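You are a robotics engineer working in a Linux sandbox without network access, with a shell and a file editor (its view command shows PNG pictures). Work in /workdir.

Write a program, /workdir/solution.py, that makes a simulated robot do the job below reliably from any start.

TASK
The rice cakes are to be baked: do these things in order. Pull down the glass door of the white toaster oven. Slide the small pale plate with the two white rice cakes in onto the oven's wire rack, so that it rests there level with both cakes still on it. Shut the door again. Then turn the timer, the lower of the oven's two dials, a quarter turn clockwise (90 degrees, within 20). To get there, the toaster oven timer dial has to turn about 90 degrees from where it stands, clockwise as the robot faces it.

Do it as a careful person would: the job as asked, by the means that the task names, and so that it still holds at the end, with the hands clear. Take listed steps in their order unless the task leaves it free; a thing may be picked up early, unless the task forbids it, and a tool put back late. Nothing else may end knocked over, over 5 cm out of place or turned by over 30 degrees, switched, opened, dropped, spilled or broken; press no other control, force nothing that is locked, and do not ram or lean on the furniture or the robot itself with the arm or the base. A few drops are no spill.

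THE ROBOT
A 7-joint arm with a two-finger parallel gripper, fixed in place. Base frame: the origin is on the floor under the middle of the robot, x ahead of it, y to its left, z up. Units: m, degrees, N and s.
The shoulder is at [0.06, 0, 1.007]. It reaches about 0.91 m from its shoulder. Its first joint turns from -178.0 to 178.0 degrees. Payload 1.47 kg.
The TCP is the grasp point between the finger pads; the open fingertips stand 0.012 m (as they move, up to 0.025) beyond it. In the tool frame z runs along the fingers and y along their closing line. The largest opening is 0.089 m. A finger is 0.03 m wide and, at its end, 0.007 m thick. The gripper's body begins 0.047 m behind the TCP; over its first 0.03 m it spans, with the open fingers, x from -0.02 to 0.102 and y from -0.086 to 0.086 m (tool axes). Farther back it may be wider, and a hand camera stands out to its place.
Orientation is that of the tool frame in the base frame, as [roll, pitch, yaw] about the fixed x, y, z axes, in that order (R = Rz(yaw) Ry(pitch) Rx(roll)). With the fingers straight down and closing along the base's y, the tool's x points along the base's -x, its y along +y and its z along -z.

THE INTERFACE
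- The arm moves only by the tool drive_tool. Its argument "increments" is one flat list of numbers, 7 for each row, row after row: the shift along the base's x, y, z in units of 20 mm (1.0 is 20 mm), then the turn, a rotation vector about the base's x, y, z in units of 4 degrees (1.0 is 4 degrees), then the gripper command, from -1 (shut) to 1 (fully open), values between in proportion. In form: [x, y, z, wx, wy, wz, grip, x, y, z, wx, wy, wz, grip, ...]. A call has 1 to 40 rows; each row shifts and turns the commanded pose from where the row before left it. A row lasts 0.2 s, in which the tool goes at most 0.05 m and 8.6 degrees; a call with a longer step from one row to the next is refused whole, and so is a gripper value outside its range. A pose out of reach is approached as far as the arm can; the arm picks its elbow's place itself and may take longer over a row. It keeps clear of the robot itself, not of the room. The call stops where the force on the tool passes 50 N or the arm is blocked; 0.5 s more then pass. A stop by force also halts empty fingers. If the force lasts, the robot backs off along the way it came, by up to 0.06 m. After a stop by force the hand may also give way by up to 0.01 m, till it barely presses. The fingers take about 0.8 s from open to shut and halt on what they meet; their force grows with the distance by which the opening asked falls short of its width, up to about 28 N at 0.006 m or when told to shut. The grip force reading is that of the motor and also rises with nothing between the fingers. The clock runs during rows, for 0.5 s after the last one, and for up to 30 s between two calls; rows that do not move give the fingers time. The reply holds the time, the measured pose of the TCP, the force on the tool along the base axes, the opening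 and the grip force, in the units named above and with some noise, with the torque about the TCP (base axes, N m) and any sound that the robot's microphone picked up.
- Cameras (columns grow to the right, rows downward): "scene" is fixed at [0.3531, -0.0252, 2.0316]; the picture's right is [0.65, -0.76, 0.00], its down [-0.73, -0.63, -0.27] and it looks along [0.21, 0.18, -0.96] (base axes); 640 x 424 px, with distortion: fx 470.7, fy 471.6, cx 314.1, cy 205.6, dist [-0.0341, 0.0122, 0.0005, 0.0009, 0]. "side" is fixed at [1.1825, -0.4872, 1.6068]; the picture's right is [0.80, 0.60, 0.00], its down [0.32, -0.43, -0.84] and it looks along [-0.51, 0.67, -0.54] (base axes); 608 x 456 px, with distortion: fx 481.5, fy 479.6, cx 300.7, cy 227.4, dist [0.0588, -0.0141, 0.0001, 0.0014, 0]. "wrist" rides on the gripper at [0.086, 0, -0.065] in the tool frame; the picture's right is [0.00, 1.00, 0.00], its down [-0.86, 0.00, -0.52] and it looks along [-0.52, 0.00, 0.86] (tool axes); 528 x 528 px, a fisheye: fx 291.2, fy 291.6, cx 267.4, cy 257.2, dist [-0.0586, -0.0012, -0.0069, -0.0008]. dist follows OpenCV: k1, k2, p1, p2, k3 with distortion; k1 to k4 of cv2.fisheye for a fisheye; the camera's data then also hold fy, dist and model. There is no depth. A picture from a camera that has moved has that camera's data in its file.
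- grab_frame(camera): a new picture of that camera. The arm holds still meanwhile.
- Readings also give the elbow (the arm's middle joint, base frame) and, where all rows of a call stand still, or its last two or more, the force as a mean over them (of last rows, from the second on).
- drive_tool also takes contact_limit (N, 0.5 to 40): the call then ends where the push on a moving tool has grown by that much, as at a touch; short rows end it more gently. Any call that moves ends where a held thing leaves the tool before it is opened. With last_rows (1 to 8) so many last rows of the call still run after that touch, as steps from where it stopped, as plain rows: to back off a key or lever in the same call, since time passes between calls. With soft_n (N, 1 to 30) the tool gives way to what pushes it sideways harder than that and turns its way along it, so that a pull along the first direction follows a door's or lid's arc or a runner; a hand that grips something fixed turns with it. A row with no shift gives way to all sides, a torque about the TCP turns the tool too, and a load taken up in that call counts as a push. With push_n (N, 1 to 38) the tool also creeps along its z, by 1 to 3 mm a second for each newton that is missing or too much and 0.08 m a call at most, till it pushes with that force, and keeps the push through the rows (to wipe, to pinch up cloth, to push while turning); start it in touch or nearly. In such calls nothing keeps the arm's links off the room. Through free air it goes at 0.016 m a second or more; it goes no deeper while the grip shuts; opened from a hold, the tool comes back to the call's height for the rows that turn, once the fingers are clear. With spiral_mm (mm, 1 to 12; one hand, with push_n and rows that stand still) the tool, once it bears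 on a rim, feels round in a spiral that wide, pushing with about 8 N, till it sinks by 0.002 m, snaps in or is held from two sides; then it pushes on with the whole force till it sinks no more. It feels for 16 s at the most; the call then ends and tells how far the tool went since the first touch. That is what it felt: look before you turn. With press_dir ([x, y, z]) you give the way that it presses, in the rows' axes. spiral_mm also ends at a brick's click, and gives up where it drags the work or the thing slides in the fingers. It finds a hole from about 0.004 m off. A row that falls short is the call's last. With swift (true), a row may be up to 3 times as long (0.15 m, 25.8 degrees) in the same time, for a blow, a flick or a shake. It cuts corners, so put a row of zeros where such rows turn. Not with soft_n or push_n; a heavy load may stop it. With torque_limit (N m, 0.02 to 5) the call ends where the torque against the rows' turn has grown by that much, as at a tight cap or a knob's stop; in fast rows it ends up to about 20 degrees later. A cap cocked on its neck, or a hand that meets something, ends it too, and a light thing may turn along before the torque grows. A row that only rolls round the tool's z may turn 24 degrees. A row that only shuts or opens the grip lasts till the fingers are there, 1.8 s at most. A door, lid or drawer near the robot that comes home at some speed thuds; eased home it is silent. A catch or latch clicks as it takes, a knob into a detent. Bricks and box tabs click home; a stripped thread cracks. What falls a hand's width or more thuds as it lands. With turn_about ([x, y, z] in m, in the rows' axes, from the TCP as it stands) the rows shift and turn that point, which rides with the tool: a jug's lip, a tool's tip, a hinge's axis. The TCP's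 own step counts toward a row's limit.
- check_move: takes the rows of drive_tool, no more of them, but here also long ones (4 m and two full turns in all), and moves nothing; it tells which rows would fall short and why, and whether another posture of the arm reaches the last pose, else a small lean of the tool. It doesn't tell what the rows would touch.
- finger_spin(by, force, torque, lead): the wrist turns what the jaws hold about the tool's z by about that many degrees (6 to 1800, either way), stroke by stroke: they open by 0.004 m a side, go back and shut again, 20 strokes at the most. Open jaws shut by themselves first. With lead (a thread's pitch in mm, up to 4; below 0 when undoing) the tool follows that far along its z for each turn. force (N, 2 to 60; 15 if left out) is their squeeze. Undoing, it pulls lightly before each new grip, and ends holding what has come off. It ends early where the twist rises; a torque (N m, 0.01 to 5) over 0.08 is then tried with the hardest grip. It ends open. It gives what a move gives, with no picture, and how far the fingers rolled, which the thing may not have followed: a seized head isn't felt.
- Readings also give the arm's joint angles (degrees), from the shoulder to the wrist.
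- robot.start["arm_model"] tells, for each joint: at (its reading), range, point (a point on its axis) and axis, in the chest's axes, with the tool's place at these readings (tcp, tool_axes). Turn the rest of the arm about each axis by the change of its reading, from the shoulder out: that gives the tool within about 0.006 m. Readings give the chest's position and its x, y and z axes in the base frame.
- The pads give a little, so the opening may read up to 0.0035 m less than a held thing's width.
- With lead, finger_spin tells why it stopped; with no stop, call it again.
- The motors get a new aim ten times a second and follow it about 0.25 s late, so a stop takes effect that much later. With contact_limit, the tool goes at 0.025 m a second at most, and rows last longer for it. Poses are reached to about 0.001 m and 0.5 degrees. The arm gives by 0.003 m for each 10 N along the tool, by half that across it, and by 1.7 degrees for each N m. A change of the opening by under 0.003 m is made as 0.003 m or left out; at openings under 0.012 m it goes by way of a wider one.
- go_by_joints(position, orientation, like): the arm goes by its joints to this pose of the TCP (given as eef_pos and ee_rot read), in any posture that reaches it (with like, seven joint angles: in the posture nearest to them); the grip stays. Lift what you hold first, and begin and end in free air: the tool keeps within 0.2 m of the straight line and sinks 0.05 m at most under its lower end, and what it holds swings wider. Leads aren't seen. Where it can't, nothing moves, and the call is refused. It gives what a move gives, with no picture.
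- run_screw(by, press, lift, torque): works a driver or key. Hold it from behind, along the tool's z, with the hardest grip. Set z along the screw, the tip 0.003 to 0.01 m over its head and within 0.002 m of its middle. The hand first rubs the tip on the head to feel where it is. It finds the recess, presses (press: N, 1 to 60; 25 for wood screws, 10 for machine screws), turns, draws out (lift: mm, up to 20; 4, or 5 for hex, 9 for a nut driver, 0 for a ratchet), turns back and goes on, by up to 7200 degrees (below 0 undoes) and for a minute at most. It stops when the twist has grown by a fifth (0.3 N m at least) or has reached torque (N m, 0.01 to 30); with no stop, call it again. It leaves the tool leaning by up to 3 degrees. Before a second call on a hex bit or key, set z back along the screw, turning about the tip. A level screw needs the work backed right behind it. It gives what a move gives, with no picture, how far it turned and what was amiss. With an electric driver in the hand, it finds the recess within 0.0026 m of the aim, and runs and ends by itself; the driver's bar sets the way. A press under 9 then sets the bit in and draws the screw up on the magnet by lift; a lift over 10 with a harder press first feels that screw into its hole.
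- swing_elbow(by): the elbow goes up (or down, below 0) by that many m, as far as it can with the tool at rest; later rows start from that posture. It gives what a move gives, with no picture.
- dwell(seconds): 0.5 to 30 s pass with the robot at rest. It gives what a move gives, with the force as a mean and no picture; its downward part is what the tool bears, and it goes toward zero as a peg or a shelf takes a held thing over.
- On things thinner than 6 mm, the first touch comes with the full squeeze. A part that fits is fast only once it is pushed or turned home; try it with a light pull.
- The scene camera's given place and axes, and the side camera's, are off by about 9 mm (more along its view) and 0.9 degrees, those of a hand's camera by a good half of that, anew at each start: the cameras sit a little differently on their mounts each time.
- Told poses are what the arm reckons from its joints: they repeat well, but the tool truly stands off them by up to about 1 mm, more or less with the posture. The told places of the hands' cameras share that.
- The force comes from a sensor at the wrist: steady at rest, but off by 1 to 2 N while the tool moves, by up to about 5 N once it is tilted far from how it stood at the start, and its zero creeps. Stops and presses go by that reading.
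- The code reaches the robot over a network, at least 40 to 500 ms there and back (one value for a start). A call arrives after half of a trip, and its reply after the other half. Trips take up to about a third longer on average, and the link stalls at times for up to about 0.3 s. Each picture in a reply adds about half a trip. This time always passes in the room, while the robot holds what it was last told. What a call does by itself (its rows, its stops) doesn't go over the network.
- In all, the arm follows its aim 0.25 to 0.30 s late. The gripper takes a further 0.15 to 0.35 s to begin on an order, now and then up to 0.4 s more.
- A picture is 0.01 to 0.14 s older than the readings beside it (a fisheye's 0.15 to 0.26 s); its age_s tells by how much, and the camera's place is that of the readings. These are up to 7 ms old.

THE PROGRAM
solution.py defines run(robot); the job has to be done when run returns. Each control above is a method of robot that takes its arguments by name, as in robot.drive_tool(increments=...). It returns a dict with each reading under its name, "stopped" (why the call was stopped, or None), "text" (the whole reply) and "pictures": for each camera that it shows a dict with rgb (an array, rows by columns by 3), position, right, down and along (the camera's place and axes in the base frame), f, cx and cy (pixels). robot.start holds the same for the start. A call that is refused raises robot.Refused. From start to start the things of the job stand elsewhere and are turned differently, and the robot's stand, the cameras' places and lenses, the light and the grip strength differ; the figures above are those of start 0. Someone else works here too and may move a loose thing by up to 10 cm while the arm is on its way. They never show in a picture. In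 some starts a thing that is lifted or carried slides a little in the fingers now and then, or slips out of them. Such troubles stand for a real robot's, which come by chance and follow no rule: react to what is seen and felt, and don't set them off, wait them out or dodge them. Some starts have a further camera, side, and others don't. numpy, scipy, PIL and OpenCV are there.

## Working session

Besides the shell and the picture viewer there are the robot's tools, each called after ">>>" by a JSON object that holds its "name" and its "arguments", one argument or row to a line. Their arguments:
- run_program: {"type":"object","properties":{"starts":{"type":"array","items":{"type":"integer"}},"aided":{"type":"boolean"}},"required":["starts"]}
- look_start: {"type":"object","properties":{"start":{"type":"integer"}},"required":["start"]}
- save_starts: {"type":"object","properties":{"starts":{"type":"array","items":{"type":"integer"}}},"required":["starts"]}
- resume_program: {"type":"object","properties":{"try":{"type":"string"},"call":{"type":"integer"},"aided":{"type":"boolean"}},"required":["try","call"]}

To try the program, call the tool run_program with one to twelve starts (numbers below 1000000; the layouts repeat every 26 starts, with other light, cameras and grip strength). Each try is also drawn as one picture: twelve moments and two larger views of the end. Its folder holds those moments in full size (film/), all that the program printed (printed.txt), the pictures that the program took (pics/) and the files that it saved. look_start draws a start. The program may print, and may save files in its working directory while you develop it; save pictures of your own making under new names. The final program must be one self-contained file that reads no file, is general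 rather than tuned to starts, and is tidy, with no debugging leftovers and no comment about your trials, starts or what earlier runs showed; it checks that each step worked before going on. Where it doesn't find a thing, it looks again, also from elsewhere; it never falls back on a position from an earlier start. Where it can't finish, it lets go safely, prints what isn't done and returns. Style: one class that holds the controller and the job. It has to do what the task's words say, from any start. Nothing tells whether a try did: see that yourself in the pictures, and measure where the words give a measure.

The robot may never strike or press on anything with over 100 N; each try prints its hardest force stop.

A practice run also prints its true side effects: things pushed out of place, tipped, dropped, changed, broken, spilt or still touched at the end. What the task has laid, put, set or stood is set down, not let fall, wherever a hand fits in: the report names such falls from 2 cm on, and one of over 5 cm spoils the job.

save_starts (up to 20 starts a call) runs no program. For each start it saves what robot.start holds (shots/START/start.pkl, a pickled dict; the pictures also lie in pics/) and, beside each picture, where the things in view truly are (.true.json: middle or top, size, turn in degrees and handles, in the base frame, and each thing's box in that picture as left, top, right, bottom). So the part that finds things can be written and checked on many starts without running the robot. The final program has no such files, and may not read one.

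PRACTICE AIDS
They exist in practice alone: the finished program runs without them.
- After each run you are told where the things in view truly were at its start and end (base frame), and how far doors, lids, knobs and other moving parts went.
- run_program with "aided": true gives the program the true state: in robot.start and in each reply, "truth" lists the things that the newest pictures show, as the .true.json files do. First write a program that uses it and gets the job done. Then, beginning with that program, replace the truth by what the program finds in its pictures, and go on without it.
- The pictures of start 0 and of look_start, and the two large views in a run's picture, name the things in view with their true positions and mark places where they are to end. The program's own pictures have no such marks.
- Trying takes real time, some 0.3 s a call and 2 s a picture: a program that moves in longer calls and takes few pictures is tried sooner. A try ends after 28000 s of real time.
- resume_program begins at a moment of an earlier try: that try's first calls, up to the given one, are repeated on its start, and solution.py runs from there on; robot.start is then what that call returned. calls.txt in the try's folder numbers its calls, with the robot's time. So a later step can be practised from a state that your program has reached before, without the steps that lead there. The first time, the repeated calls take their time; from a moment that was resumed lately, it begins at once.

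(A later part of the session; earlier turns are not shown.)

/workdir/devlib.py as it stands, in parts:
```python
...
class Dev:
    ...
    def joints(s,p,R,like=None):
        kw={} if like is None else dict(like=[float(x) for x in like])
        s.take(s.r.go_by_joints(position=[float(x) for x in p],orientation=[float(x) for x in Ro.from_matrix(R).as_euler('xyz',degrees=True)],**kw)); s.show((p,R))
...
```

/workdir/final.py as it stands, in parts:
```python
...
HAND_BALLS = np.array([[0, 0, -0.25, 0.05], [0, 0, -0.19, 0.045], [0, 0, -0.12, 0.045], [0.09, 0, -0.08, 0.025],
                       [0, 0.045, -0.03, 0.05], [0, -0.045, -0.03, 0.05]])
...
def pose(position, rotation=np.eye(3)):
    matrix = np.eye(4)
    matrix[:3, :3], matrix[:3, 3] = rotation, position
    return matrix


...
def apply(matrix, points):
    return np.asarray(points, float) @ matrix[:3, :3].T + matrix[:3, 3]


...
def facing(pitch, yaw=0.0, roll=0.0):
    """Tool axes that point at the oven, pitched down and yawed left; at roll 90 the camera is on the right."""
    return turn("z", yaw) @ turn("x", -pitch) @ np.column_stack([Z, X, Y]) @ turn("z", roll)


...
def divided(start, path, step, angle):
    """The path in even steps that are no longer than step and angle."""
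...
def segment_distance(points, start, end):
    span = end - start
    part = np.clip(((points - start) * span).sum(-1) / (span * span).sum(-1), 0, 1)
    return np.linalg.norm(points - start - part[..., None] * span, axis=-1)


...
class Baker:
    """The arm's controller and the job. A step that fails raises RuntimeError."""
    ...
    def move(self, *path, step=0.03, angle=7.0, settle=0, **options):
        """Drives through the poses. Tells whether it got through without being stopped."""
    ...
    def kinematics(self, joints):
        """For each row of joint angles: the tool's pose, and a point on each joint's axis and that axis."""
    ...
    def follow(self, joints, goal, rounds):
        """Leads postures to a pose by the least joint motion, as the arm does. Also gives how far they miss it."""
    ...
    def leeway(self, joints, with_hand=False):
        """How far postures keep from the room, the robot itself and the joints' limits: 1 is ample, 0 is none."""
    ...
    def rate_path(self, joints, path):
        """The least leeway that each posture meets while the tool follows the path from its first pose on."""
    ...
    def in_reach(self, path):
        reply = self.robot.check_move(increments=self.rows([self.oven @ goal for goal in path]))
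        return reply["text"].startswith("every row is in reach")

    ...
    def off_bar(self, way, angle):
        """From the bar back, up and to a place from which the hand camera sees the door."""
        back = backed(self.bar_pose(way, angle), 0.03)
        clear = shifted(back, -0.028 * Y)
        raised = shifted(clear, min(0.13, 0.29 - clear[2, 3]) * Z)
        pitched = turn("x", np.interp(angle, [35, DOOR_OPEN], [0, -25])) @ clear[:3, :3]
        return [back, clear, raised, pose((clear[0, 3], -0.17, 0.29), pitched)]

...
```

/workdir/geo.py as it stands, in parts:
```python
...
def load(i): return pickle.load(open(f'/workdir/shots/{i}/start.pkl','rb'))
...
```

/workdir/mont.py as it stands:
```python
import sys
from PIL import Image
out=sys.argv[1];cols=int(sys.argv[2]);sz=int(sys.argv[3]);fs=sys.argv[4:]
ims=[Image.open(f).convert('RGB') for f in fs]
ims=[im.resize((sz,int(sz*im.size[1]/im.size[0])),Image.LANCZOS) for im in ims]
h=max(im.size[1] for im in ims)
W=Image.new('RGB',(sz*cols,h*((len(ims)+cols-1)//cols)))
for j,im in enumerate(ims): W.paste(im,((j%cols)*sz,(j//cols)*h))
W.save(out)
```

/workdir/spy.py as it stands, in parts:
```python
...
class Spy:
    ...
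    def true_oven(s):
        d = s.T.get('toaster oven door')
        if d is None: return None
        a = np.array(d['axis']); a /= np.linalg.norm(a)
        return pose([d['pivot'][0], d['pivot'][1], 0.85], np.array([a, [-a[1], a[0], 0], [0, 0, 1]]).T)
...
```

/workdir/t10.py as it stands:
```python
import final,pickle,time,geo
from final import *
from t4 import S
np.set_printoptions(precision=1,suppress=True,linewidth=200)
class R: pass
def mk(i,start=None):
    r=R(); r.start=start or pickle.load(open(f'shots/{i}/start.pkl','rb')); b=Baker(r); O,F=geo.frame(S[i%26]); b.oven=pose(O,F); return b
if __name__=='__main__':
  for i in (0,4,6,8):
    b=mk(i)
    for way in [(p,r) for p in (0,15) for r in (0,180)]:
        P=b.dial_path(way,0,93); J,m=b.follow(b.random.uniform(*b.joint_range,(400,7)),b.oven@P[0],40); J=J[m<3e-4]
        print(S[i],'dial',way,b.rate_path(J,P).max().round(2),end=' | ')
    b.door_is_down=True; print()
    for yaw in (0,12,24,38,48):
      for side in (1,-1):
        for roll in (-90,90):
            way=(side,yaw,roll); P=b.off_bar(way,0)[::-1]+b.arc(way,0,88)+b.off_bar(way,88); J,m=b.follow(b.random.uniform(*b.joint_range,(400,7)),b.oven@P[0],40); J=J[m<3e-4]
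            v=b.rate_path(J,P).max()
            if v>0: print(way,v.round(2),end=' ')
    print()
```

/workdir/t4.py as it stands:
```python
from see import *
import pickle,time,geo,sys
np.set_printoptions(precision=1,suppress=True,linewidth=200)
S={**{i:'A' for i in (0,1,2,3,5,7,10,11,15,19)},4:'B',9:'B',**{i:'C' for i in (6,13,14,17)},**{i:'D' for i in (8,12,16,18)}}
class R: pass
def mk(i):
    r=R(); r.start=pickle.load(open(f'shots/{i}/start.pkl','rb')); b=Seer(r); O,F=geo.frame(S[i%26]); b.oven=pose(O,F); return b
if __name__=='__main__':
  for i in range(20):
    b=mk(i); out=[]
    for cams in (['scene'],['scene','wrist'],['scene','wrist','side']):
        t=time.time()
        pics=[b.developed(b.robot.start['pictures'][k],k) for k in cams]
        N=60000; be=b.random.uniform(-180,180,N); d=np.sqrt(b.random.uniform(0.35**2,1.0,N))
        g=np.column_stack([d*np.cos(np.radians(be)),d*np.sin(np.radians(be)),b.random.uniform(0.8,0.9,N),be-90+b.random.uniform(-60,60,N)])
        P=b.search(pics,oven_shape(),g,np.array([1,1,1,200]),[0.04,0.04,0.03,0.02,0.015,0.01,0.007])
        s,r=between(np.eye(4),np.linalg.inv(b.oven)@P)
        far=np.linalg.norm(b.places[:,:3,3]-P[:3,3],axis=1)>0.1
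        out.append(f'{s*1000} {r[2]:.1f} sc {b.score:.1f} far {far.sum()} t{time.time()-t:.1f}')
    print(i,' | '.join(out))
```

```bash
cd /workdir && sed -n '/==  shut the door$/,$p' runs/014_start0/log.txt | sed -E 's/ F=.* o=/ o=/' | head -12 | cut -c1-150; echo; sed -E 's/ T=\[[^]]*\]//' runs/014_start6/log.txt | grep -v "go_by.*dev=[0-9] " | sed -n '/OVEN err/,$p' | cut -c1-170 | uniq | head -100
```

```text
==  shut the door
   plan 0.83 2
99 swing_door:go_by t=143.6 L=[ 117.3 -143.4  304.1] o=14.0 q=[20, -20, 3, 140, 48, -11, 55] dev=6 
100 swing_door:go_by t=144.8 L=[ 236.9 -246.7  354.1] o=14.0 q=[0, -16, 15, 135, 64, -32, 62] dev=1 
101 swing_door:go_by t=146.1 L=[ 295.1 -389.3  381.3] o=14.0 q=[-21, -11, 26, 131, 73, -52, 74] dev=1 
102 swing_door:go_by t=147.3 L=[ 283.6 -532.   390.7] o=14.0 q=[-41, -7, 37, 126, 84, -73, 86] dev=2 
103 swing_door:go_by t=148.4 L=[ 298.8 -436.3  257. ] o=14.0 q=[-46, 5, 54, 125, 91, -66, 93] dev=2 
104 swing_door:go_by t=149.7 L=[ 258.7 -345.6  154.2] o=14.0 q=[-56, 16, 74, 124, 100, -60, 97] dev=1 
105 swing_door:go_by t=150.8 L=[ 180.1 -256.8  117.7] o=14.0 q=[-65, 26, 93, 123, 109, -51, 102] dev=2 
106 swing_door:go_by t=152.1 L=[  91.5 -189.1  166.5] o=14.0 q=[-73, 39, 113, 122, 116, -46, 108] dev=1 
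107 swing_door:go_by t=153.3 L=[  17.9 -170.1  290.3] o=14.0 q=[-80, 51, 133, 122, 124, -40, 115] dev=0 
108 swing_door:check would fall short: row 3 (row 3: the arm would meet the robot's body; short by 0.097 m and 0.0 degrees; another posture of the arm

   OVEN err [-1.  -0.3 -0. ] [0.  0.  0.1] mount [1.5 3.6 9.5] [-0.6  0.  -0.4]
==  find the oven True
==  open the door
   plan -0.02 1
   plan -0.01 1
   plan 0.0 1
   plan -0.0 1
   plan 0.0 1
   plan -0.01 1
   plan -0.0 1
   plan -0.02 1
   plan 0.0 1
   plan 0.47 2
   plan -0.03 1
   plan 0.0 1
   plan -0.0 1
   plan 0.38 2
   plan -0.02 1
   plan 0.53 1
   plan 0.29 1
52 swing_door:go_by t=62.4 L=[ 320.  -113.9  353.9] F=[ 0.2 -2.9 -4.1] o=88.8 q=[62, -43, -36, 147, 27, -10, 78] dev=12 
   WAY (1, 48, -90)
61 swing_door:drive t=73.5 L=[  30.7 -170.   290. ] F=[ 0.8 -4.3 -2.3] o=29.6 q=[44, -36, -13, 137, -130, -35, 31] 
62 swing_door:drive t=75.2 L=[  31.1 -102.3  245.3] F=[ 0.6 -4.  -2.3] o=29.6 q=[58, -24, -27, 139, -110, -26, 6] 
63 swing_door:drive t=78.2 L=[ 21.3 -51.  231.7] F=[ 0.3 -4.4 -2.3] o=29.6 q=[68, -14, -35, 136, -93, -25, -10] 
64 swing_door:drive t=79.4 L=[ 21.4 -50.8 231.8] F=[ 0.6 -4.2 -2.3] o=11.5 q=[68, -14, -35, 136, -93, -25, -10] 
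65 swing_door:drive t=82.6 L=[  21.3 -124.4  202.2] F=[-0.6 -4.2 -1.2] o=11.5 q=[65, -30, -34, 156, -84, -20, -27] 
66 swing_door:drive t=84.4 L=[  21.3 -123.8  201.1] F=[ 0.4 -4.  -2.3] o=20.4 q=[66, -30, -35, 155, -86, -20, -25] 
67 swing_door:drive t=92.4 L=[  24.4 -212.   -16.8] F=[-1.2 -4.7 -2.8] o=20.4 q=[1, 66, 7, 149, -88, -88, -128] 
68 swing_door:drive t=93.7 L=[  23.3 -212.3  -15.4] F=[-0.3 -4.4  0.2] o=12.0 q=[1, 66, 7, 149, -88, -88, -128] 
69 swing_door:drive t=95.1 L=[  23.5 -211.8  -16.6] F=[-1.1 -4.7 -3.3] o=29.6 q=[1, 66, 7, 149, -88, -88, -128] 
70 swing_door:drive t=98.0 L=[  46.2 -260.4  -16.1] F=[-0.9 -4.6 -3.2] o=29.6 q=[-56, 79, 25, 147, -128, -45, -108] 
71 swing_door:drive t=101.2 L=[  45.4 -169.7  290.9] F=[-0.2 -5.1 -2.2] o=29.6 q=[-100, 24, 118, 137, -111, -58, -15] 
73 swing_door:grab_ wrist TRUE door 88.0 plate [290.6  95.5  12. ] tilt 0 dial 0.0
==  open the door True
==  put the plate on the rack
   plan 1.0 1
   WAY 90
87 find_plate:grab_ wrist TRUE door 88.0 plate [290.6  95.5  12. ] tilt 0 dial 0.0
   search [293.   97.3   0. ] [0. 0. 0.] score 0.22
   fit [292.5  96.1   0. ] [0. 0. 0.] support 1.0
88 reach_plate:drive t=118.8 L=[343.7 -42.4 228. ] F=[ 0.9 -0.8 -1.9] o=19.5 q=[-32, 36, 89, 92, 111, -63, -57] 
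   plan 0.58 1
   plan 0.74 2
96 reach_plate:go_by t=131.4 L=[ 469.3 -254.6  395.2] F=[-0.2 -0.9 -4.2] o=19.5 q=[63, -50, -41, 118, 122, -27, -68] dev=34 
   plan 0.69 1
   WAY (0, 0, 90)
103 reach_plate:grab_ wrist TRUE door 88.0 plate [290.6  95.5  12. ] tilt 0 dial 0.0
   search [294.2  97.1   0. ] [0. 0. 0.] score 0.43
   fit [292.4  95.9   0. ] [0. 0. 0.] support 0.97
104 reach_plate:drive t=143.2 L=[293.2 -21.2  53.5] F=[ 0.8 -2.8 -2. ] o=19.5 q=[130, -69, -85, 131, 65, -42, -31] 
106 reach_plate:grab_ wrist TRUE door 88.0 plate [290.6  95.5  12. ] tilt 0 dial 0.0
   search [291.7  95.8   0. ] [0. 0. 0.] score 0.27
   fit [292.2  95.1   0. ] [0. 0. 0.] support 0.9
107 load_plate:drive t=146.3 L=[292.2 -21.4  53.9] F=[ 0.8 -2.7 -2.3] o=19.5 q=[130, -69, -85, 131, 65, -42, -31] 
108 load_plate:drive t=148.5 L=[292.   10.   29.6] F=[ 0.8 -2.9 -2.2] o=19.5 q=[137, -72, -89, 126, 60, -42, -30] 
109 load_plate:drive t=149.9 L=[293.6  10.6  30.4] F=[ 2.5 -2.8  0.3] o=3.2 q=[137, -73, -89, 126, 60, -42, -30] 
111 load_plate:grab_ wrist TRUE door 88.0 plate [291.3  96.2  13. ] tilt 1 dial 0.0
112 load_plate:drive t=152.7 L=[301.9   6.7  44.2] F=[ 0.8 -2.9 -5.8] o=3.2 q=[134, -72, -88, 127, 59, -41, -30] 
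114 check_hold:grab_ wrist TRUE door 88.0 plate [299.8  93.3  27. ] tilt 2 dial 0.0
   fit [300.8  92.   15.2] [-0.5 -1.9 -0. ] support 0.63
115 load_plate:drive t=162.0 L=[ -39.2 -166.5  151.6] F=[ 1.1 -3.5 -5.9] o=3.2 q=[96, -20, 1, 157, 89, -40, 37] 
117 check_hold:grab_ wrist TRUE door 88.0 plate [-42.4 -80.6 134. ] tilt 0 dial 0.0
   fit [-41.9 -76.4 121.4] [0.5 0.4 0.2] support 0.96
118 load_plate:drive t=172.0 L=[-39.3  28.7 152.9] F=[ 0.8 -3.  -6. ] o=3.2 q=[83, 8, -10, 127, 73, -22, 37] 
120 load_plate:grab_ wrist TRUE door 88.0 plate [-41.7 116.7 131. ] tilt 2 dial 0.0
121 load_plate:drive t=176.7 L=[-38.5  27.7 143.5] F=[ 0.6 -3.  -3.6] o=2.7 q=[82, 8, -9, 129, 66, -23, 44] stopped in row 14: the force on the tool changed by as much as
122 let_go:drive t=178.1 L=[-38.5  27.7 143.5] F=[ 0.8 -3.1 -2.5] o=14.1 q=[82, 8, -9, 129, 66, -23, 44] 
123 let_go:drive t=182.9 L=[-38.  -32.2 153.2] F=[ 0.8 -3.  -2.5] o=14.1 q=[85, -1, -6, 138, 74, -27, 40] 
124 let_go:drive t=184.3 L=[ -36.3 -112.   242.3] F=[ 0.8 -3.2 -2.2] o=14.1 q=[90, -18, -4, 131, 115, -37, -4] 
126 load_plate:grab_ wrist TRUE door 88.0 plate [-41. 116. 125.] tilt 0 dial 0.0
   fit [-35.5 111.3 118.1] [ 1.9 -1.2  0. ] support 0.64
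==  put the plate on the rack True
==  shut the door
   plan -0.04 1
   plan -0.0 1
   plan 0.0 1
   plan -0.0 1
   plan -0.04 1
   plan 0.0 1
   plan -0.0 1
   plan -0.02 1
   plan 0.0 1
   plan 0.46 1
   plan -0.06 1
   plan 0.0 1
   plan 0.71 2
131 swing_door:go_by t=196.0 L=[-272.6 -241.1  816.8] F=[-1.  -5.1 -2.2] o=14.1 q=[41, -2, 47, 44, 19, 51, 4] dev=14 
   WAY (-1, 48, -90)
138 swing_door:drive t=203.4 L=[-130.4 -169.9  290.3] F=[-0.4  0.6 -4. ] o=30.0 q=[26, 23, 97, 113, -82, 126, 19] 
139 swing_door:drive t=206.5 L=[-130.2 -260.9  -17.1] F=[-0.9  0.4 -5.1] o=30.0 q=[75, 58, 49, 119, -77, 135, 91] 
140 swing_door:drive t=209.5 L=[-107.  -213.1  -15.1] F=[-0.9  0.5 -4.9] o=30.0 q=[69, 55, 47, 122, -84, 132, 86] 
141 swing_door:drive t=210.9 L=[-107.3 -212.9  -15. ] F=[-1.   0.7 -5.1] o=12.0 q=[69, 55, 47, 122, -84, 132, 86] 
142 swing_door:drive t=212.1 L=[-107.3 -212.9  -15. ] F=[-1.   0.4 -5.2] o=19.5 q=[69, 55, 47, 122, -84, 132, 86] 
143 swing_door:drive t=220.7 L=[-104.1  -98.5  214.8] F=[ 1.1 -2.1 -3.8] o=19.5 q=[-10, 45, 119, 134, -98, 98, 10] 
144 swing_door:drive t=221.6 L=[-104.5  -91.8  218.1] F=[ 0.2 -2.3 -4.1] o=19.5 q=[-10, 45, 118, 133, -99, 97, 9] 
145 swing_door:drive t=223.8 L=[-103.9  -91.3  217.3] F=[ 1.4  0.1 -3.5] o=11.5 q=[-10, 45, 118, 133, -99, 97, 9] 
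146 swing_door:drive t=228.2 L=[-103.7  -50.3  231.9] F=[  3.   -5.3 -11. ] o=11.5 q=[-7, 45, 113, 126, -101, 94, 4] heard: click
147 swing_door:drive t=229.1 L=[-103.7  -50.3  231.9] F=[  3.   -5.4 -11.2] o=11.5 q=[-7, 45, 113, 126, -101, 94, 4] 
148 swing_door:drive t=231.7 L=[-103.7  -50.2  230.5] F=[ 0.4 -1.7 -3.3] o=30.4 q=[-7, 45, 113, 126, -102, 94, 4] 
```

```bash
cd /workdir && sed -E 's/ T=\[[^]]*\]//' runs/014_start6/log.txt | sed -n '/==  turn the timer/,$p' | cut -c1-170 | head -24; cat > body.py <<'E'
def run(robot):
    spy = Spy(robot); b = Baker(robot); b.oven = spy.true_oven(); out = []; I = np.linalg.inv(b.oven)
    for leg in range(45):
        for _ in range(50):
            goal = pose(b.random.uniform((-0.2, -0.3, 0.3), (0.45, -0.15, 0.45)), facing(b.random.uniform(0, 60), b.random.uniform(-40, 40), b.random.uniform(-100, 100)))
            if b.rate_path(b.joints[None], [b.here, goal])[0] > 0.5 and b.in_reach([goal]): break
        else: continue
        P = divided(b.here, [goal], 0.03, 7); k = 0; per = (1, 3, 40)[leg % 3]
        for k in range(0, len(P), per):
            q0 = b.joints.copy(); a0 = b.aim.copy(); b.move(*P[k:k + per], step=0.04, angle=8); out.append((q0, b.joints.copy(), a0, [b.oven @ p for p in P[k:k + per]]))
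    pickle.dump(out, open('steps.pkl', 'wb')); print(len(out))
E
cat final.py spy.py body.py > solution.py
```

```text
==  turn the timer
   plan 0.59 2
   plan 0.58 2
   plan 0.65 2
153 set_timer:go_by t=238.7 L=[-127.  -182.9  184.6] F=[ 0.7 -2.3 -1.8] o=30.4 q=[-18, 51, 130, 140, -80, 90, 0] dev=1 
154 set_timer:go_by t=239.9 L=[-148.5 -232.   112.4] F=[ 1.  -2.  -0.7] o=30.4 q=[-23, 58, 125, 148, -72, 73, -6] dev=1 
155 set_timer:go_by t=241.0 L=[-179.8 -295.6   86.7] F=[ 0.3 -1.9  0. ] o=30.4 q=[-29, 66, 120, 156, -64, 55, -13] dev=1 
156 set_timer:go_by t=242.2 L=[-209.2 -350.4  109.1] F=[-0.6 -2.3  0.1] o=30.4 q=[-34, 73, 114, 165, -57, 37, -18] dev=0 
157 REFUSED go_by_joints it found no way there; nothing moved
   plan 0.69 2
158 set_timer:go_by t=243.9 L=[-207.2 -296.9  165.4] F=[-0.2 -3.6 -0.7] o=30.4 q=[-44, 68, 115, 165, -52, 17, -25] dev=0 
159 set_timer:go_by t=245.2 L=[-173.7 -234.2  224.2] F=[-0.9 -4.2 -1.4] o=30.4 q=[-53, 62, 116, 166, -47, -3, -32] dev=2 
160 set_timer:go_by t=246.6 L=[-108.  -178.2  277.2] F=[-1.1 -4.7 -3.1] o=30.4 q=[-62, 56, 117, 167, -38, -24, -41] dev=1 
161 set_timer:go_by t=247.8 L=[ -13.2 -144.6  325.8] F=[-1.  -4.9 -3.8] o=30.4 q=[-72, 51, 118, 167, -34, -44, -47] dev=0 
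162 set_timer:go_by t=249.0 L=[  93.5 -149.   364.2] F=[-1.4 -4.3 -5.3] o=30.4 q=[-81, 46, 119, 168, -26, -63, -56] dev=1 
163 REFUSED go_by_joints it found no way there; nothing moved
   plan 0.7 1
164 REFUSED go_by_joints it found no way there; nothing moved
   plan 0.7 1
165 REFUSED go_by_joints it found no way there; nothing moved
==  turn the timer False
==  turn the timer
   plan 0.68 1
166 REFUSED go_by_joints it found no way there; nothing moved
```

>>> {"name": "run_program", "arguments": {
  "starts": [0],
  "aided": true
}}

```text
start 0: the program ran to its end; ended at 322 s after 319 calls; force stops 0; side effects: none; picture: runs/015_start0/film.png
truly, at the start (base frame, m): toaster oven door middle [0.564, 0.336, 0.988], turned to -0.0 degrees (shut 0.0, open 88.0); small plate middle [0.951, 0.156, 0.862], turned -157.0 degrees; toaster oven timer dial middle [0.703, 0.178, 0.94], turned to 0.0 degrees (shut 0.0, open 270.0); bottle cap middle [0.403, 0.545, 1.045], turned -45.0 degrees; empty tea bottle middle [0.403, 0.545, 0.95], turned -45.0 degrees
truly, at the end (base frame, m): toaster oven door middle [0.564, 0.336, 0.988], turned to -0.0 degrees (shut 0.0, open 88.0); small plate middle [0.951, 0.156, 0.862], turned -157.0 degrees; toaster oven timer dial middle [0.703, 0.178, 0.94], turned to 0.0 degrees (shut 0.0, open 270.0); toaster oven temperature dial middle [0.703, 0.178, 1.035], turned to 0.0 degrees (shut 0.0, open 270.0)
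truly, parts that move: toaster oven door turns from 0 (shut) to 88 (open) degrees: -0 at the start, -0 to -0 on the way, -0 at the end; toaster oven timer dial turns from 0 (shut) to 270 (open) degrees: 0 at the start, 0 to 0 on the way, 0 at the end; toaster oven temperature dial turns from 0 (shut) to 270 (open) degrees: 0 at the start, 0 to 0 on the way, 0 at the end
274
```

```bash
cd /workdir && cat > t11.py <<'E'
from t10 import *
np.set_printoptions(precision=2)
b=mk(0); D=pickle.load(open('runs/015_start0/steps.pkl','rb'))
def null(J):
    tool,points,axes=b.kinematics(J); c=np.concatenate([np.cross(axes, tool[:, None, :3, 3] - points), 0.2 * axes], axis=2)
    return np.linalg.svd(c.transpose(0,2,1))[2][:,-1],points
for lo,hi in((1,1),(2,3),(4,40)):
    E=[]
    for q0,q1,a0,P in D:
        if not lo<=len(P)<=hi: continue
        q=q0[None]
        for p in P: q=b.follow(q,p,3)[0]
        E.append((np.abs(q[0]-q1).max(),np.abs(q1-q0).max()))
    print(lo,hi,len(E),np.percentile(E,[10,50,75,90,100],axis=0).T)
S1=[d for d in D if len(d[3])==1]
Q=np.array([(d[0]+d[1])/2 for d in S1]); dQ=np.array([d[1]-d[0] for d in S1]); N,pts=null(Q)
r=(N*dQ).sum(1); de=(b.kinematics(Q+N)[1][:,3,2]-pts[:,3,2]); sg=np.sign(de)
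for k in range(0,len(Q),5): print(Q[k].round(),'n',N[k]*sg[k],'r %.2f'%(r[k]*sg[k]),'dq %.1f'%np.linalg.norm(dQ[k]),'ez %.2f'%pts[k,3,2])
u,s,vt=np.linalg.svd(N*dQ); print(s,vt[-1])
E
python t11.py
```

```text
1 1 199 [[ 0.22  0.41  0.65  0.87  2.11]
 [ 3.3   5.9   7.6  10.26 22.2 ]]
2 3 60 [[ 0.33  0.56  0.86  1.88  4.78]
 [ 8.73 17.3  25.27 36.46 50.8 ]]
4 40 15 [[  0.61   1.48   2.18   2.57  10.84]
 [ 41.5   67.    96.4  111.58 150.9 ]]
[  44.  -15.   -2.   86.    2.  109. -135.] n [-0.78  0.01  0.58 -0.    0.16  0.01 -0.17] r 0.00 dq 6.5 ez 1.30
[  32.   -9.  -25.   81.   23.  114. -137.] n [-0.76  0.06  0.63 -0.01  0.11  0.05 -0.1 ] r 0.11 dq 8.3 ez 1.30
[  10.   14.  -41.   66.   56.  130. -131.] n [-0.54 -0.12  0.79  0.03 -0.21 -0.15  0.1 ] r 0.24 dq 13.2 ez 1.28
[ -17.   34.  -36.   51.   89.  133. -102.] n [-0.33 -0.14  0.76  0.   -0.48 -0.23  0.  ] r 0.48 dq 10.4 ez 1.23
[ -3.   7. -14.  62.  33. 100. -41.] n [-0.64 -0.02  0.76  0.01 -0.12 -0.04  0.06] r -0.00 dq 13.7 ez 1.29
[ -2.  -5. -14.  93.  35.  75. -83.] n [-0.73  0.02  0.68 -0.01  0.07  0.04 -0.04] r 0.04 dq 11.0 ez 1.30
[-20. -23.  10. 114.  28.  58. -19.] n [ 0.72  0.05 -0.55  0.03 -0.33 -0.12  0.22] r 0.12 dq 9.8 ez 1.30
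[ -7. -38.   7. 131.  41.  41. -52.] n [ 0.64  0.03 -0.43  0.05 -0.49 -0.24  0.33] r 0.17 dq 9.7 ez 1.27
[ 12. -46.   0. 141.  53.  30. -89.] n [-0.59  0.02  0.36 -0.07  0.53  0.32 -0.35] r -0.19 dq 9.7 ez 1.25
[  34.  -50.   -8.  144.   60.   26. -125.] n [-0.58  0.09  0.33 -0.07  0.53  0.37 -0.34] r -0.17 dq 8.2 ez 1.24
[  48.  -48.  -14.  140.   59.   32. -155.] n [-0.61  0.13  0.33 -0.07  0.51  0.38 -0.31] r -0.00 dq 6.2 ez 1.24
[ -1. -32.   7. 134.  80.  50.   3.] n [ 0.74  0.04 -0.5   0.02 -0.24 -0.36  0.06] r 0.29 dq 11.5 ez 1.28
[ -0. -27.  13. 109.   9.  60.  26.] n [ 0.71  0.07 -0.48  0.01 -0.41 -0.05  0.29] r -0.07 dq 7.0 ez 1.29
[ 10. -31.   9. 114.   9.  56.  -3.] n [ 0.69  0.06 -0.45  0.01 -0.45 -0.05  0.33] r -0.03 dq 6.6 ez 1.28
[ 22. -32.   5. 114.   8.  56. -32.] n [ 0.69  0.03 -0.44  0.01 -0.46 -0.05  0.33] r 0.01 dq 6.2 ez 1.28
[ 32. -30.   2. 111.   7.  59. -61.] n [ 0.71  0.01 -0.46  0.01 -0.44 -0.04  0.31] r 0.03 dq 5.7 ez 1.29
[ 35. -38. -31. 125.  19.  40. -74.] n [-0.54  0.21  0.34 -0.04  0.6   0.12 -0.42] r 0.12 dq 9.0 ez 1.27
[ 64. -28. -74. 107.  39.  51. -85.] n [-0.27  0.5  -0.04 -0.07  0.65  0.31 -0.39] r 0.72 dq 16.9 ez 1.27
[ 79. -36. -82.  99.  50.  33. -92.] n [-0.08  0.45 -0.24 -0.08  0.7   0.33 -0.36] r -0.30 dq 11.7 ez 1.25
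[ 53. -28. -50. 117.  61.  18. -56.] n [-0.5   0.31  0.27 -0.08  0.6   0.32 -0.35] r 0.28 dq 13.3 ez 1.28
[ 27. -27. -15. 127.  53.  12.   0.] n [-0.56  0.09  0.44 -0.08  0.54  0.2  -0.37] r 0.09 dq 14.1 ez 1.29
[   8.    6.  -36.   93.   59.   78. -141.] n [-0.67 -0.05  0.73  0.01 -0.08 -0.07  0.03] r -0.02 dq 14.7 ez 1.29
[ 14. -20. -19. 120.  48.  44. -97.] n [-0.71  0.1   0.56 -0.04  0.31  0.19 -0.19] r -0.05 dq 14.4 ez 1.30
[ -1. -32.  11. 130.  35.  30. -38.] n [ 0.6   0.05 -0.45  0.05 -0.52 -0.18  0.36] r 0.26 dq 15.0 ez 1.28
[ 17. -31. -23. 124.  73.  51. -57.] n [-0.73  0.16  0.46 -0.03  0.31  0.36 -0.11] r 0.01 dq 5.5 ez 1.28
[ 15. -43. -15. 130.  56.  54. -70.] n [-0.68  0.14  0.36 -0.05  0.42  0.38 -0.25] r -0.18 dq 5.3 ez 1.26
[ 14. -54.  -5. 133.  41.  57. -80.] n [-0.65  0.06  0.27 -0.06  0.51  0.33 -0.36] r -0.08 dq 4.9 ez 1.22
[ 16. -64.   7. 133.  28.  62. -89.] n [ 0.63  0.06 -0.18  0.05 -0.55 -0.25  0.44] r 0.27 dq 4.5 ez 1.18
[ 11. -21.  -6. 113.  42.  62. -65.] n [-0.74  0.03  0.56 -0.03  0.27  0.17 -0.17] r -0.12 dq 5.4 ez 1.30
[  8.  -8. -10. 106.  32.  55. -82.] n [-0.73  0.02  0.67 -0.01  0.13  0.05 -0.08] r -0.07 dq 5.2 ez 1.30
[ -4.  23. -28.  59.  54.  86.  -1.] n [-0.46 -0.1   0.78  0.03 -0.37 -0.17  0.1 ] r 0.28 dq 3.9 ez 1.26
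[ -7. -12.  -1. 108.  35.  71.  -9.] n [-0.74  0.01  0.64 -0.02  0.15  0.08 -0.1 ] r -0.09 dq 5.3 ez 1.30
[-13.   8.  -7.  87.  44.  74. -17.] n [-0.66 -0.01  0.74  0.01 -0.12 -0.06  0.06] r -0.08 dq 7.6 ez 1.29
[  18.   11.  -55.   96.   87.  100. -153.] n [-0.59 -0.16  0.75  0.   -0.18 -0.19  0.01] r 0.25 dq 11.2 ez 1.29
[  31.  -18.  -41.  114.   63.   76. -160.] n [-0.73  0.2   0.54 -0.03  0.24  0.25 -0.11] r 0.08 dq 8.6 ez 1.30
[  31.  -32.  -20.  125.   53.   62. -160.] n [-0.71  0.15  0.46 -0.04  0.35  0.3  -0.21] r -0.10 dq 4.9 ez 1.28
[  9.  -3. -25. 109.  80.  30. -29.] n [-0.72  0.02  0.69 -0.    0.04  0.03 -0.01] r 0.02 dq 13.8 ez 1.30
[ 30. -31. -18. 126.  70.  38. -49.] n [-0.71  0.13  0.46 -0.04  0.35  0.34 -0.15] r -0.04 dq 7.8 ez 1.28
[ 23. -38. -10. 125.  42.  50. -48.] n [-0.67  0.09  0.4  -0.05  0.46  0.27 -0.3 ] r -0.00 dq 6.2 ez 1.27
[ 20. -43.   0. 123.  21.  62. -52.] n [-0.68  0.    0.35 -0.04  0.49  0.16 -0.38] r -0.08 dq 5.3 ez 1.26
[31.7  19.27 16.74  8.63  4.47  2.54  1.  ] [-0.04 -0.18 -0.03 -0.97 -0.    0.12 -0.04]
```

```bash
cd /workdir && cat > t12.py <<'E'
from t10 import *
np.set_printoptions(precision=3)
def desc(b,q,tag):
    q=np.array([q],float); T,p,ax=b.kinematics(q); sh=p[0,0]
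    hand=apply(T[0],HAND_BALLS[:,:3])
    fore=p[0,4]-0.34*ax[0,4]
    print(tag,q[0].round().astype(int),'lee %.2f'%b.leeway(q,True)[0],'elbow',p[0,3]-sh,'wrist',p[0,4]-sh,'|w| %.3f'%np.linalg.norm(p[0,4]-sh),'fore-sh %.3f'%segment_distance(sh,fore,p[0,4]),'hand',np.linalg.norm(hand-sh,axis=1).min().round(3))
b=mk(0); print(b.joint_points, b.joint_axes)
b.door_is_down=True; way=(1,0,-90); P=b.off_bar(way,88)[::-1]
for q0 in ([-80,51,133,122,124,-40,115],[102,-52,-47,122,121,-41,117]):
    q=np.array([q0],float)
    for k,g in enumerate(divided(P[0],P[1:3],0.04,20)):
        q=b.follow(q,b.oven@g,5)[0]
        if k>=4: desc(b,q[0],'A%d'%k)
b=mk(6)
for q in ([-34,73,114,165,-57,37,-18],[-39,80,109,173,-49,19,-24],[-53,62,116,166,-47,-3,-32],[-81,46,119,168,-26,-63,-56],[-90,41,120,169,-19,-83,-64]): desc(b,q,'C')
E
python t12.py
```

```text
[[ 0.06   0.     1.007]
 [ 0.06   0.     1.007]
 [ 0.006 -0.054  1.29 ]
 [ 0.042 -0.018  1.304]
 [ 0.251  0.193  1.491]
 [ 0.251  0.193  1.491]
 [ 0.304  0.247  1.394]] [[ 0.     0.     1.   ]
 [-0.71   0.704  0.   ]
 [-0.184 -0.186  0.965]
 [-0.712  0.703 -0.   ]
 [ 0.662  0.671  0.333]
 [-0.712  0.703 -0.   ]
 [ 0.    -0.    -1.   ]]
A4 [-132   55  132  167  113   18  112] lee 0.78 elbow [-0.118 -0.19   0.197] wrist [ 0.179 -0.029  0.099] |w| 0.206 fore-sh 0.194 hand 0.2
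A5 [-135   55  121  171  107   27  106] lee 0.61 elbow [-0.126 -0.19   0.192] wrist [ 0.167 -0.051  0.056] |w| 0.183 fore-sh 0.173 hand 0.191
A6 [-130   47  111  171  107   34   99] lee 0.44 elbow [-0.094 -0.186  0.212] wrist [ 0.174 -0.058  0.025] |w| 0.185 fore-sh 0.175 hand 0.196
A7 [-122   40   98  170  107   43   92] lee 0.44 elbow [-0.051 -0.182  0.23 ] wrist [ 0.181 -0.065 -0.006] |w| 0.192 fore-sh 0.181 hand 0.207
A8 [-107   35   81  168  106   50   85] lee 0.41 elbow [-0.002 -0.183  0.235] wrist [ 0.187 -0.071 -0.039] |w| 0.203 fore-sh 0.192 hand 0.222
A9 [-93  38  64 164 105  53  79] lee 0.28 elbow [ 0.037 -0.201  0.216] wrist [ 0.193 -0.077 -0.073] |w| 0.220 fore-sh 0.207 hand 0.24
A4 [ 45 -53 -45 168 112  21 115] lee 0.78 elbow [-0.122 -0.175  0.207] wrist [ 0.176 -0.027  0.097] |w| 0.203 fore-sh 0.192 hand 0.2
A5 [ 42 -51 -56 172 107  31 108] lee 0.61 elbow [-0.126 -0.174  0.206] wrist [ 0.165 -0.05   0.055] |w| 0.181 fore-sh 0.171 hand 0.191
A6 [ 47 -43 -66 171 107  39 100] lee 0.44 elbow [-0.091 -0.168  0.228] wrist [ 0.173 -0.057  0.025] |w| 0.183 fore-sh 0.173 hand 0.196
A7 [ 56 -34 -79 170 108  48  94] lee 0.44 elbow [-0.043 -0.159  0.248] wrist [ 0.179 -0.063 -0.007] |w| 0.190 fore-sh 0.179 hand 0.207
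A8 [  75  -27 -100  168  108   58   88] lee 0.41 elbow [ 0.013 -0.15   0.257] wrist [ 0.184 -0.068 -0.039] |w| 0.200 fore-sh 0.189 hand 0.222
A9 [  93  -32 -120  165  107   60   81] lee 0.28 elbow [ 0.054 -0.174  0.236] wrist [ 0.191 -0.075 -0.072] |w| 0.218 fore-sh 0.205 hand 0.24
C [-34  73 114 165 -57  37 -18] lee 1.09 elbow [ 0.254 -0.113  0.106] wrist [0.075 0.187 0.079] |w| 0.217 fore-sh 0.204 hand 0.27
C [-39  80 109 173 -49  19 -24] lee 0.67 elbow [ 0.253 -0.141  0.068] wrist [0.066 0.155 0.048] |w| 0.175 fore-sh 0.165 hand 0.234
C [-53  62 116 166 -47  -3 -32] lee 1.25 elbow [ 0.187 -0.17   0.158] wrist [0.114 0.163 0.072] |w| 0.212 fore-sh 0.199 hand 0.265
C [-81  46 119 168 -26 -63 -56] lee 1.08 elbow [ 0.076 -0.183  0.222] wrist [0.159 0.112 0.052] |w| 0.201 fore-sh 0.190 hand 0.219
C [-90  41 120 169 -19 -83 -64] lee 0.60 elbow [ 0.045 -0.172  0.238] wrist [0.168 0.092 0.042] |w| 0.196 fore-sh 0.185 hand 0.191
```

```bash
cd /workdir && ls shots/4/pics | head; python mont.py pics/m1.png 4 480 $(for i in 0 4 6 8; do ls shots/$i/pics/*scene.png; done) $(for i in 0 4 6 8; do ls shots/$i/pics/*side.png; done)
```

```text
000_scene.json
000_scene.png
000_scene.true.json
000_side.json
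000_side.png
000_side.true.json
000_wrist.json
000_wrist.png
000_wrist.true.json
```

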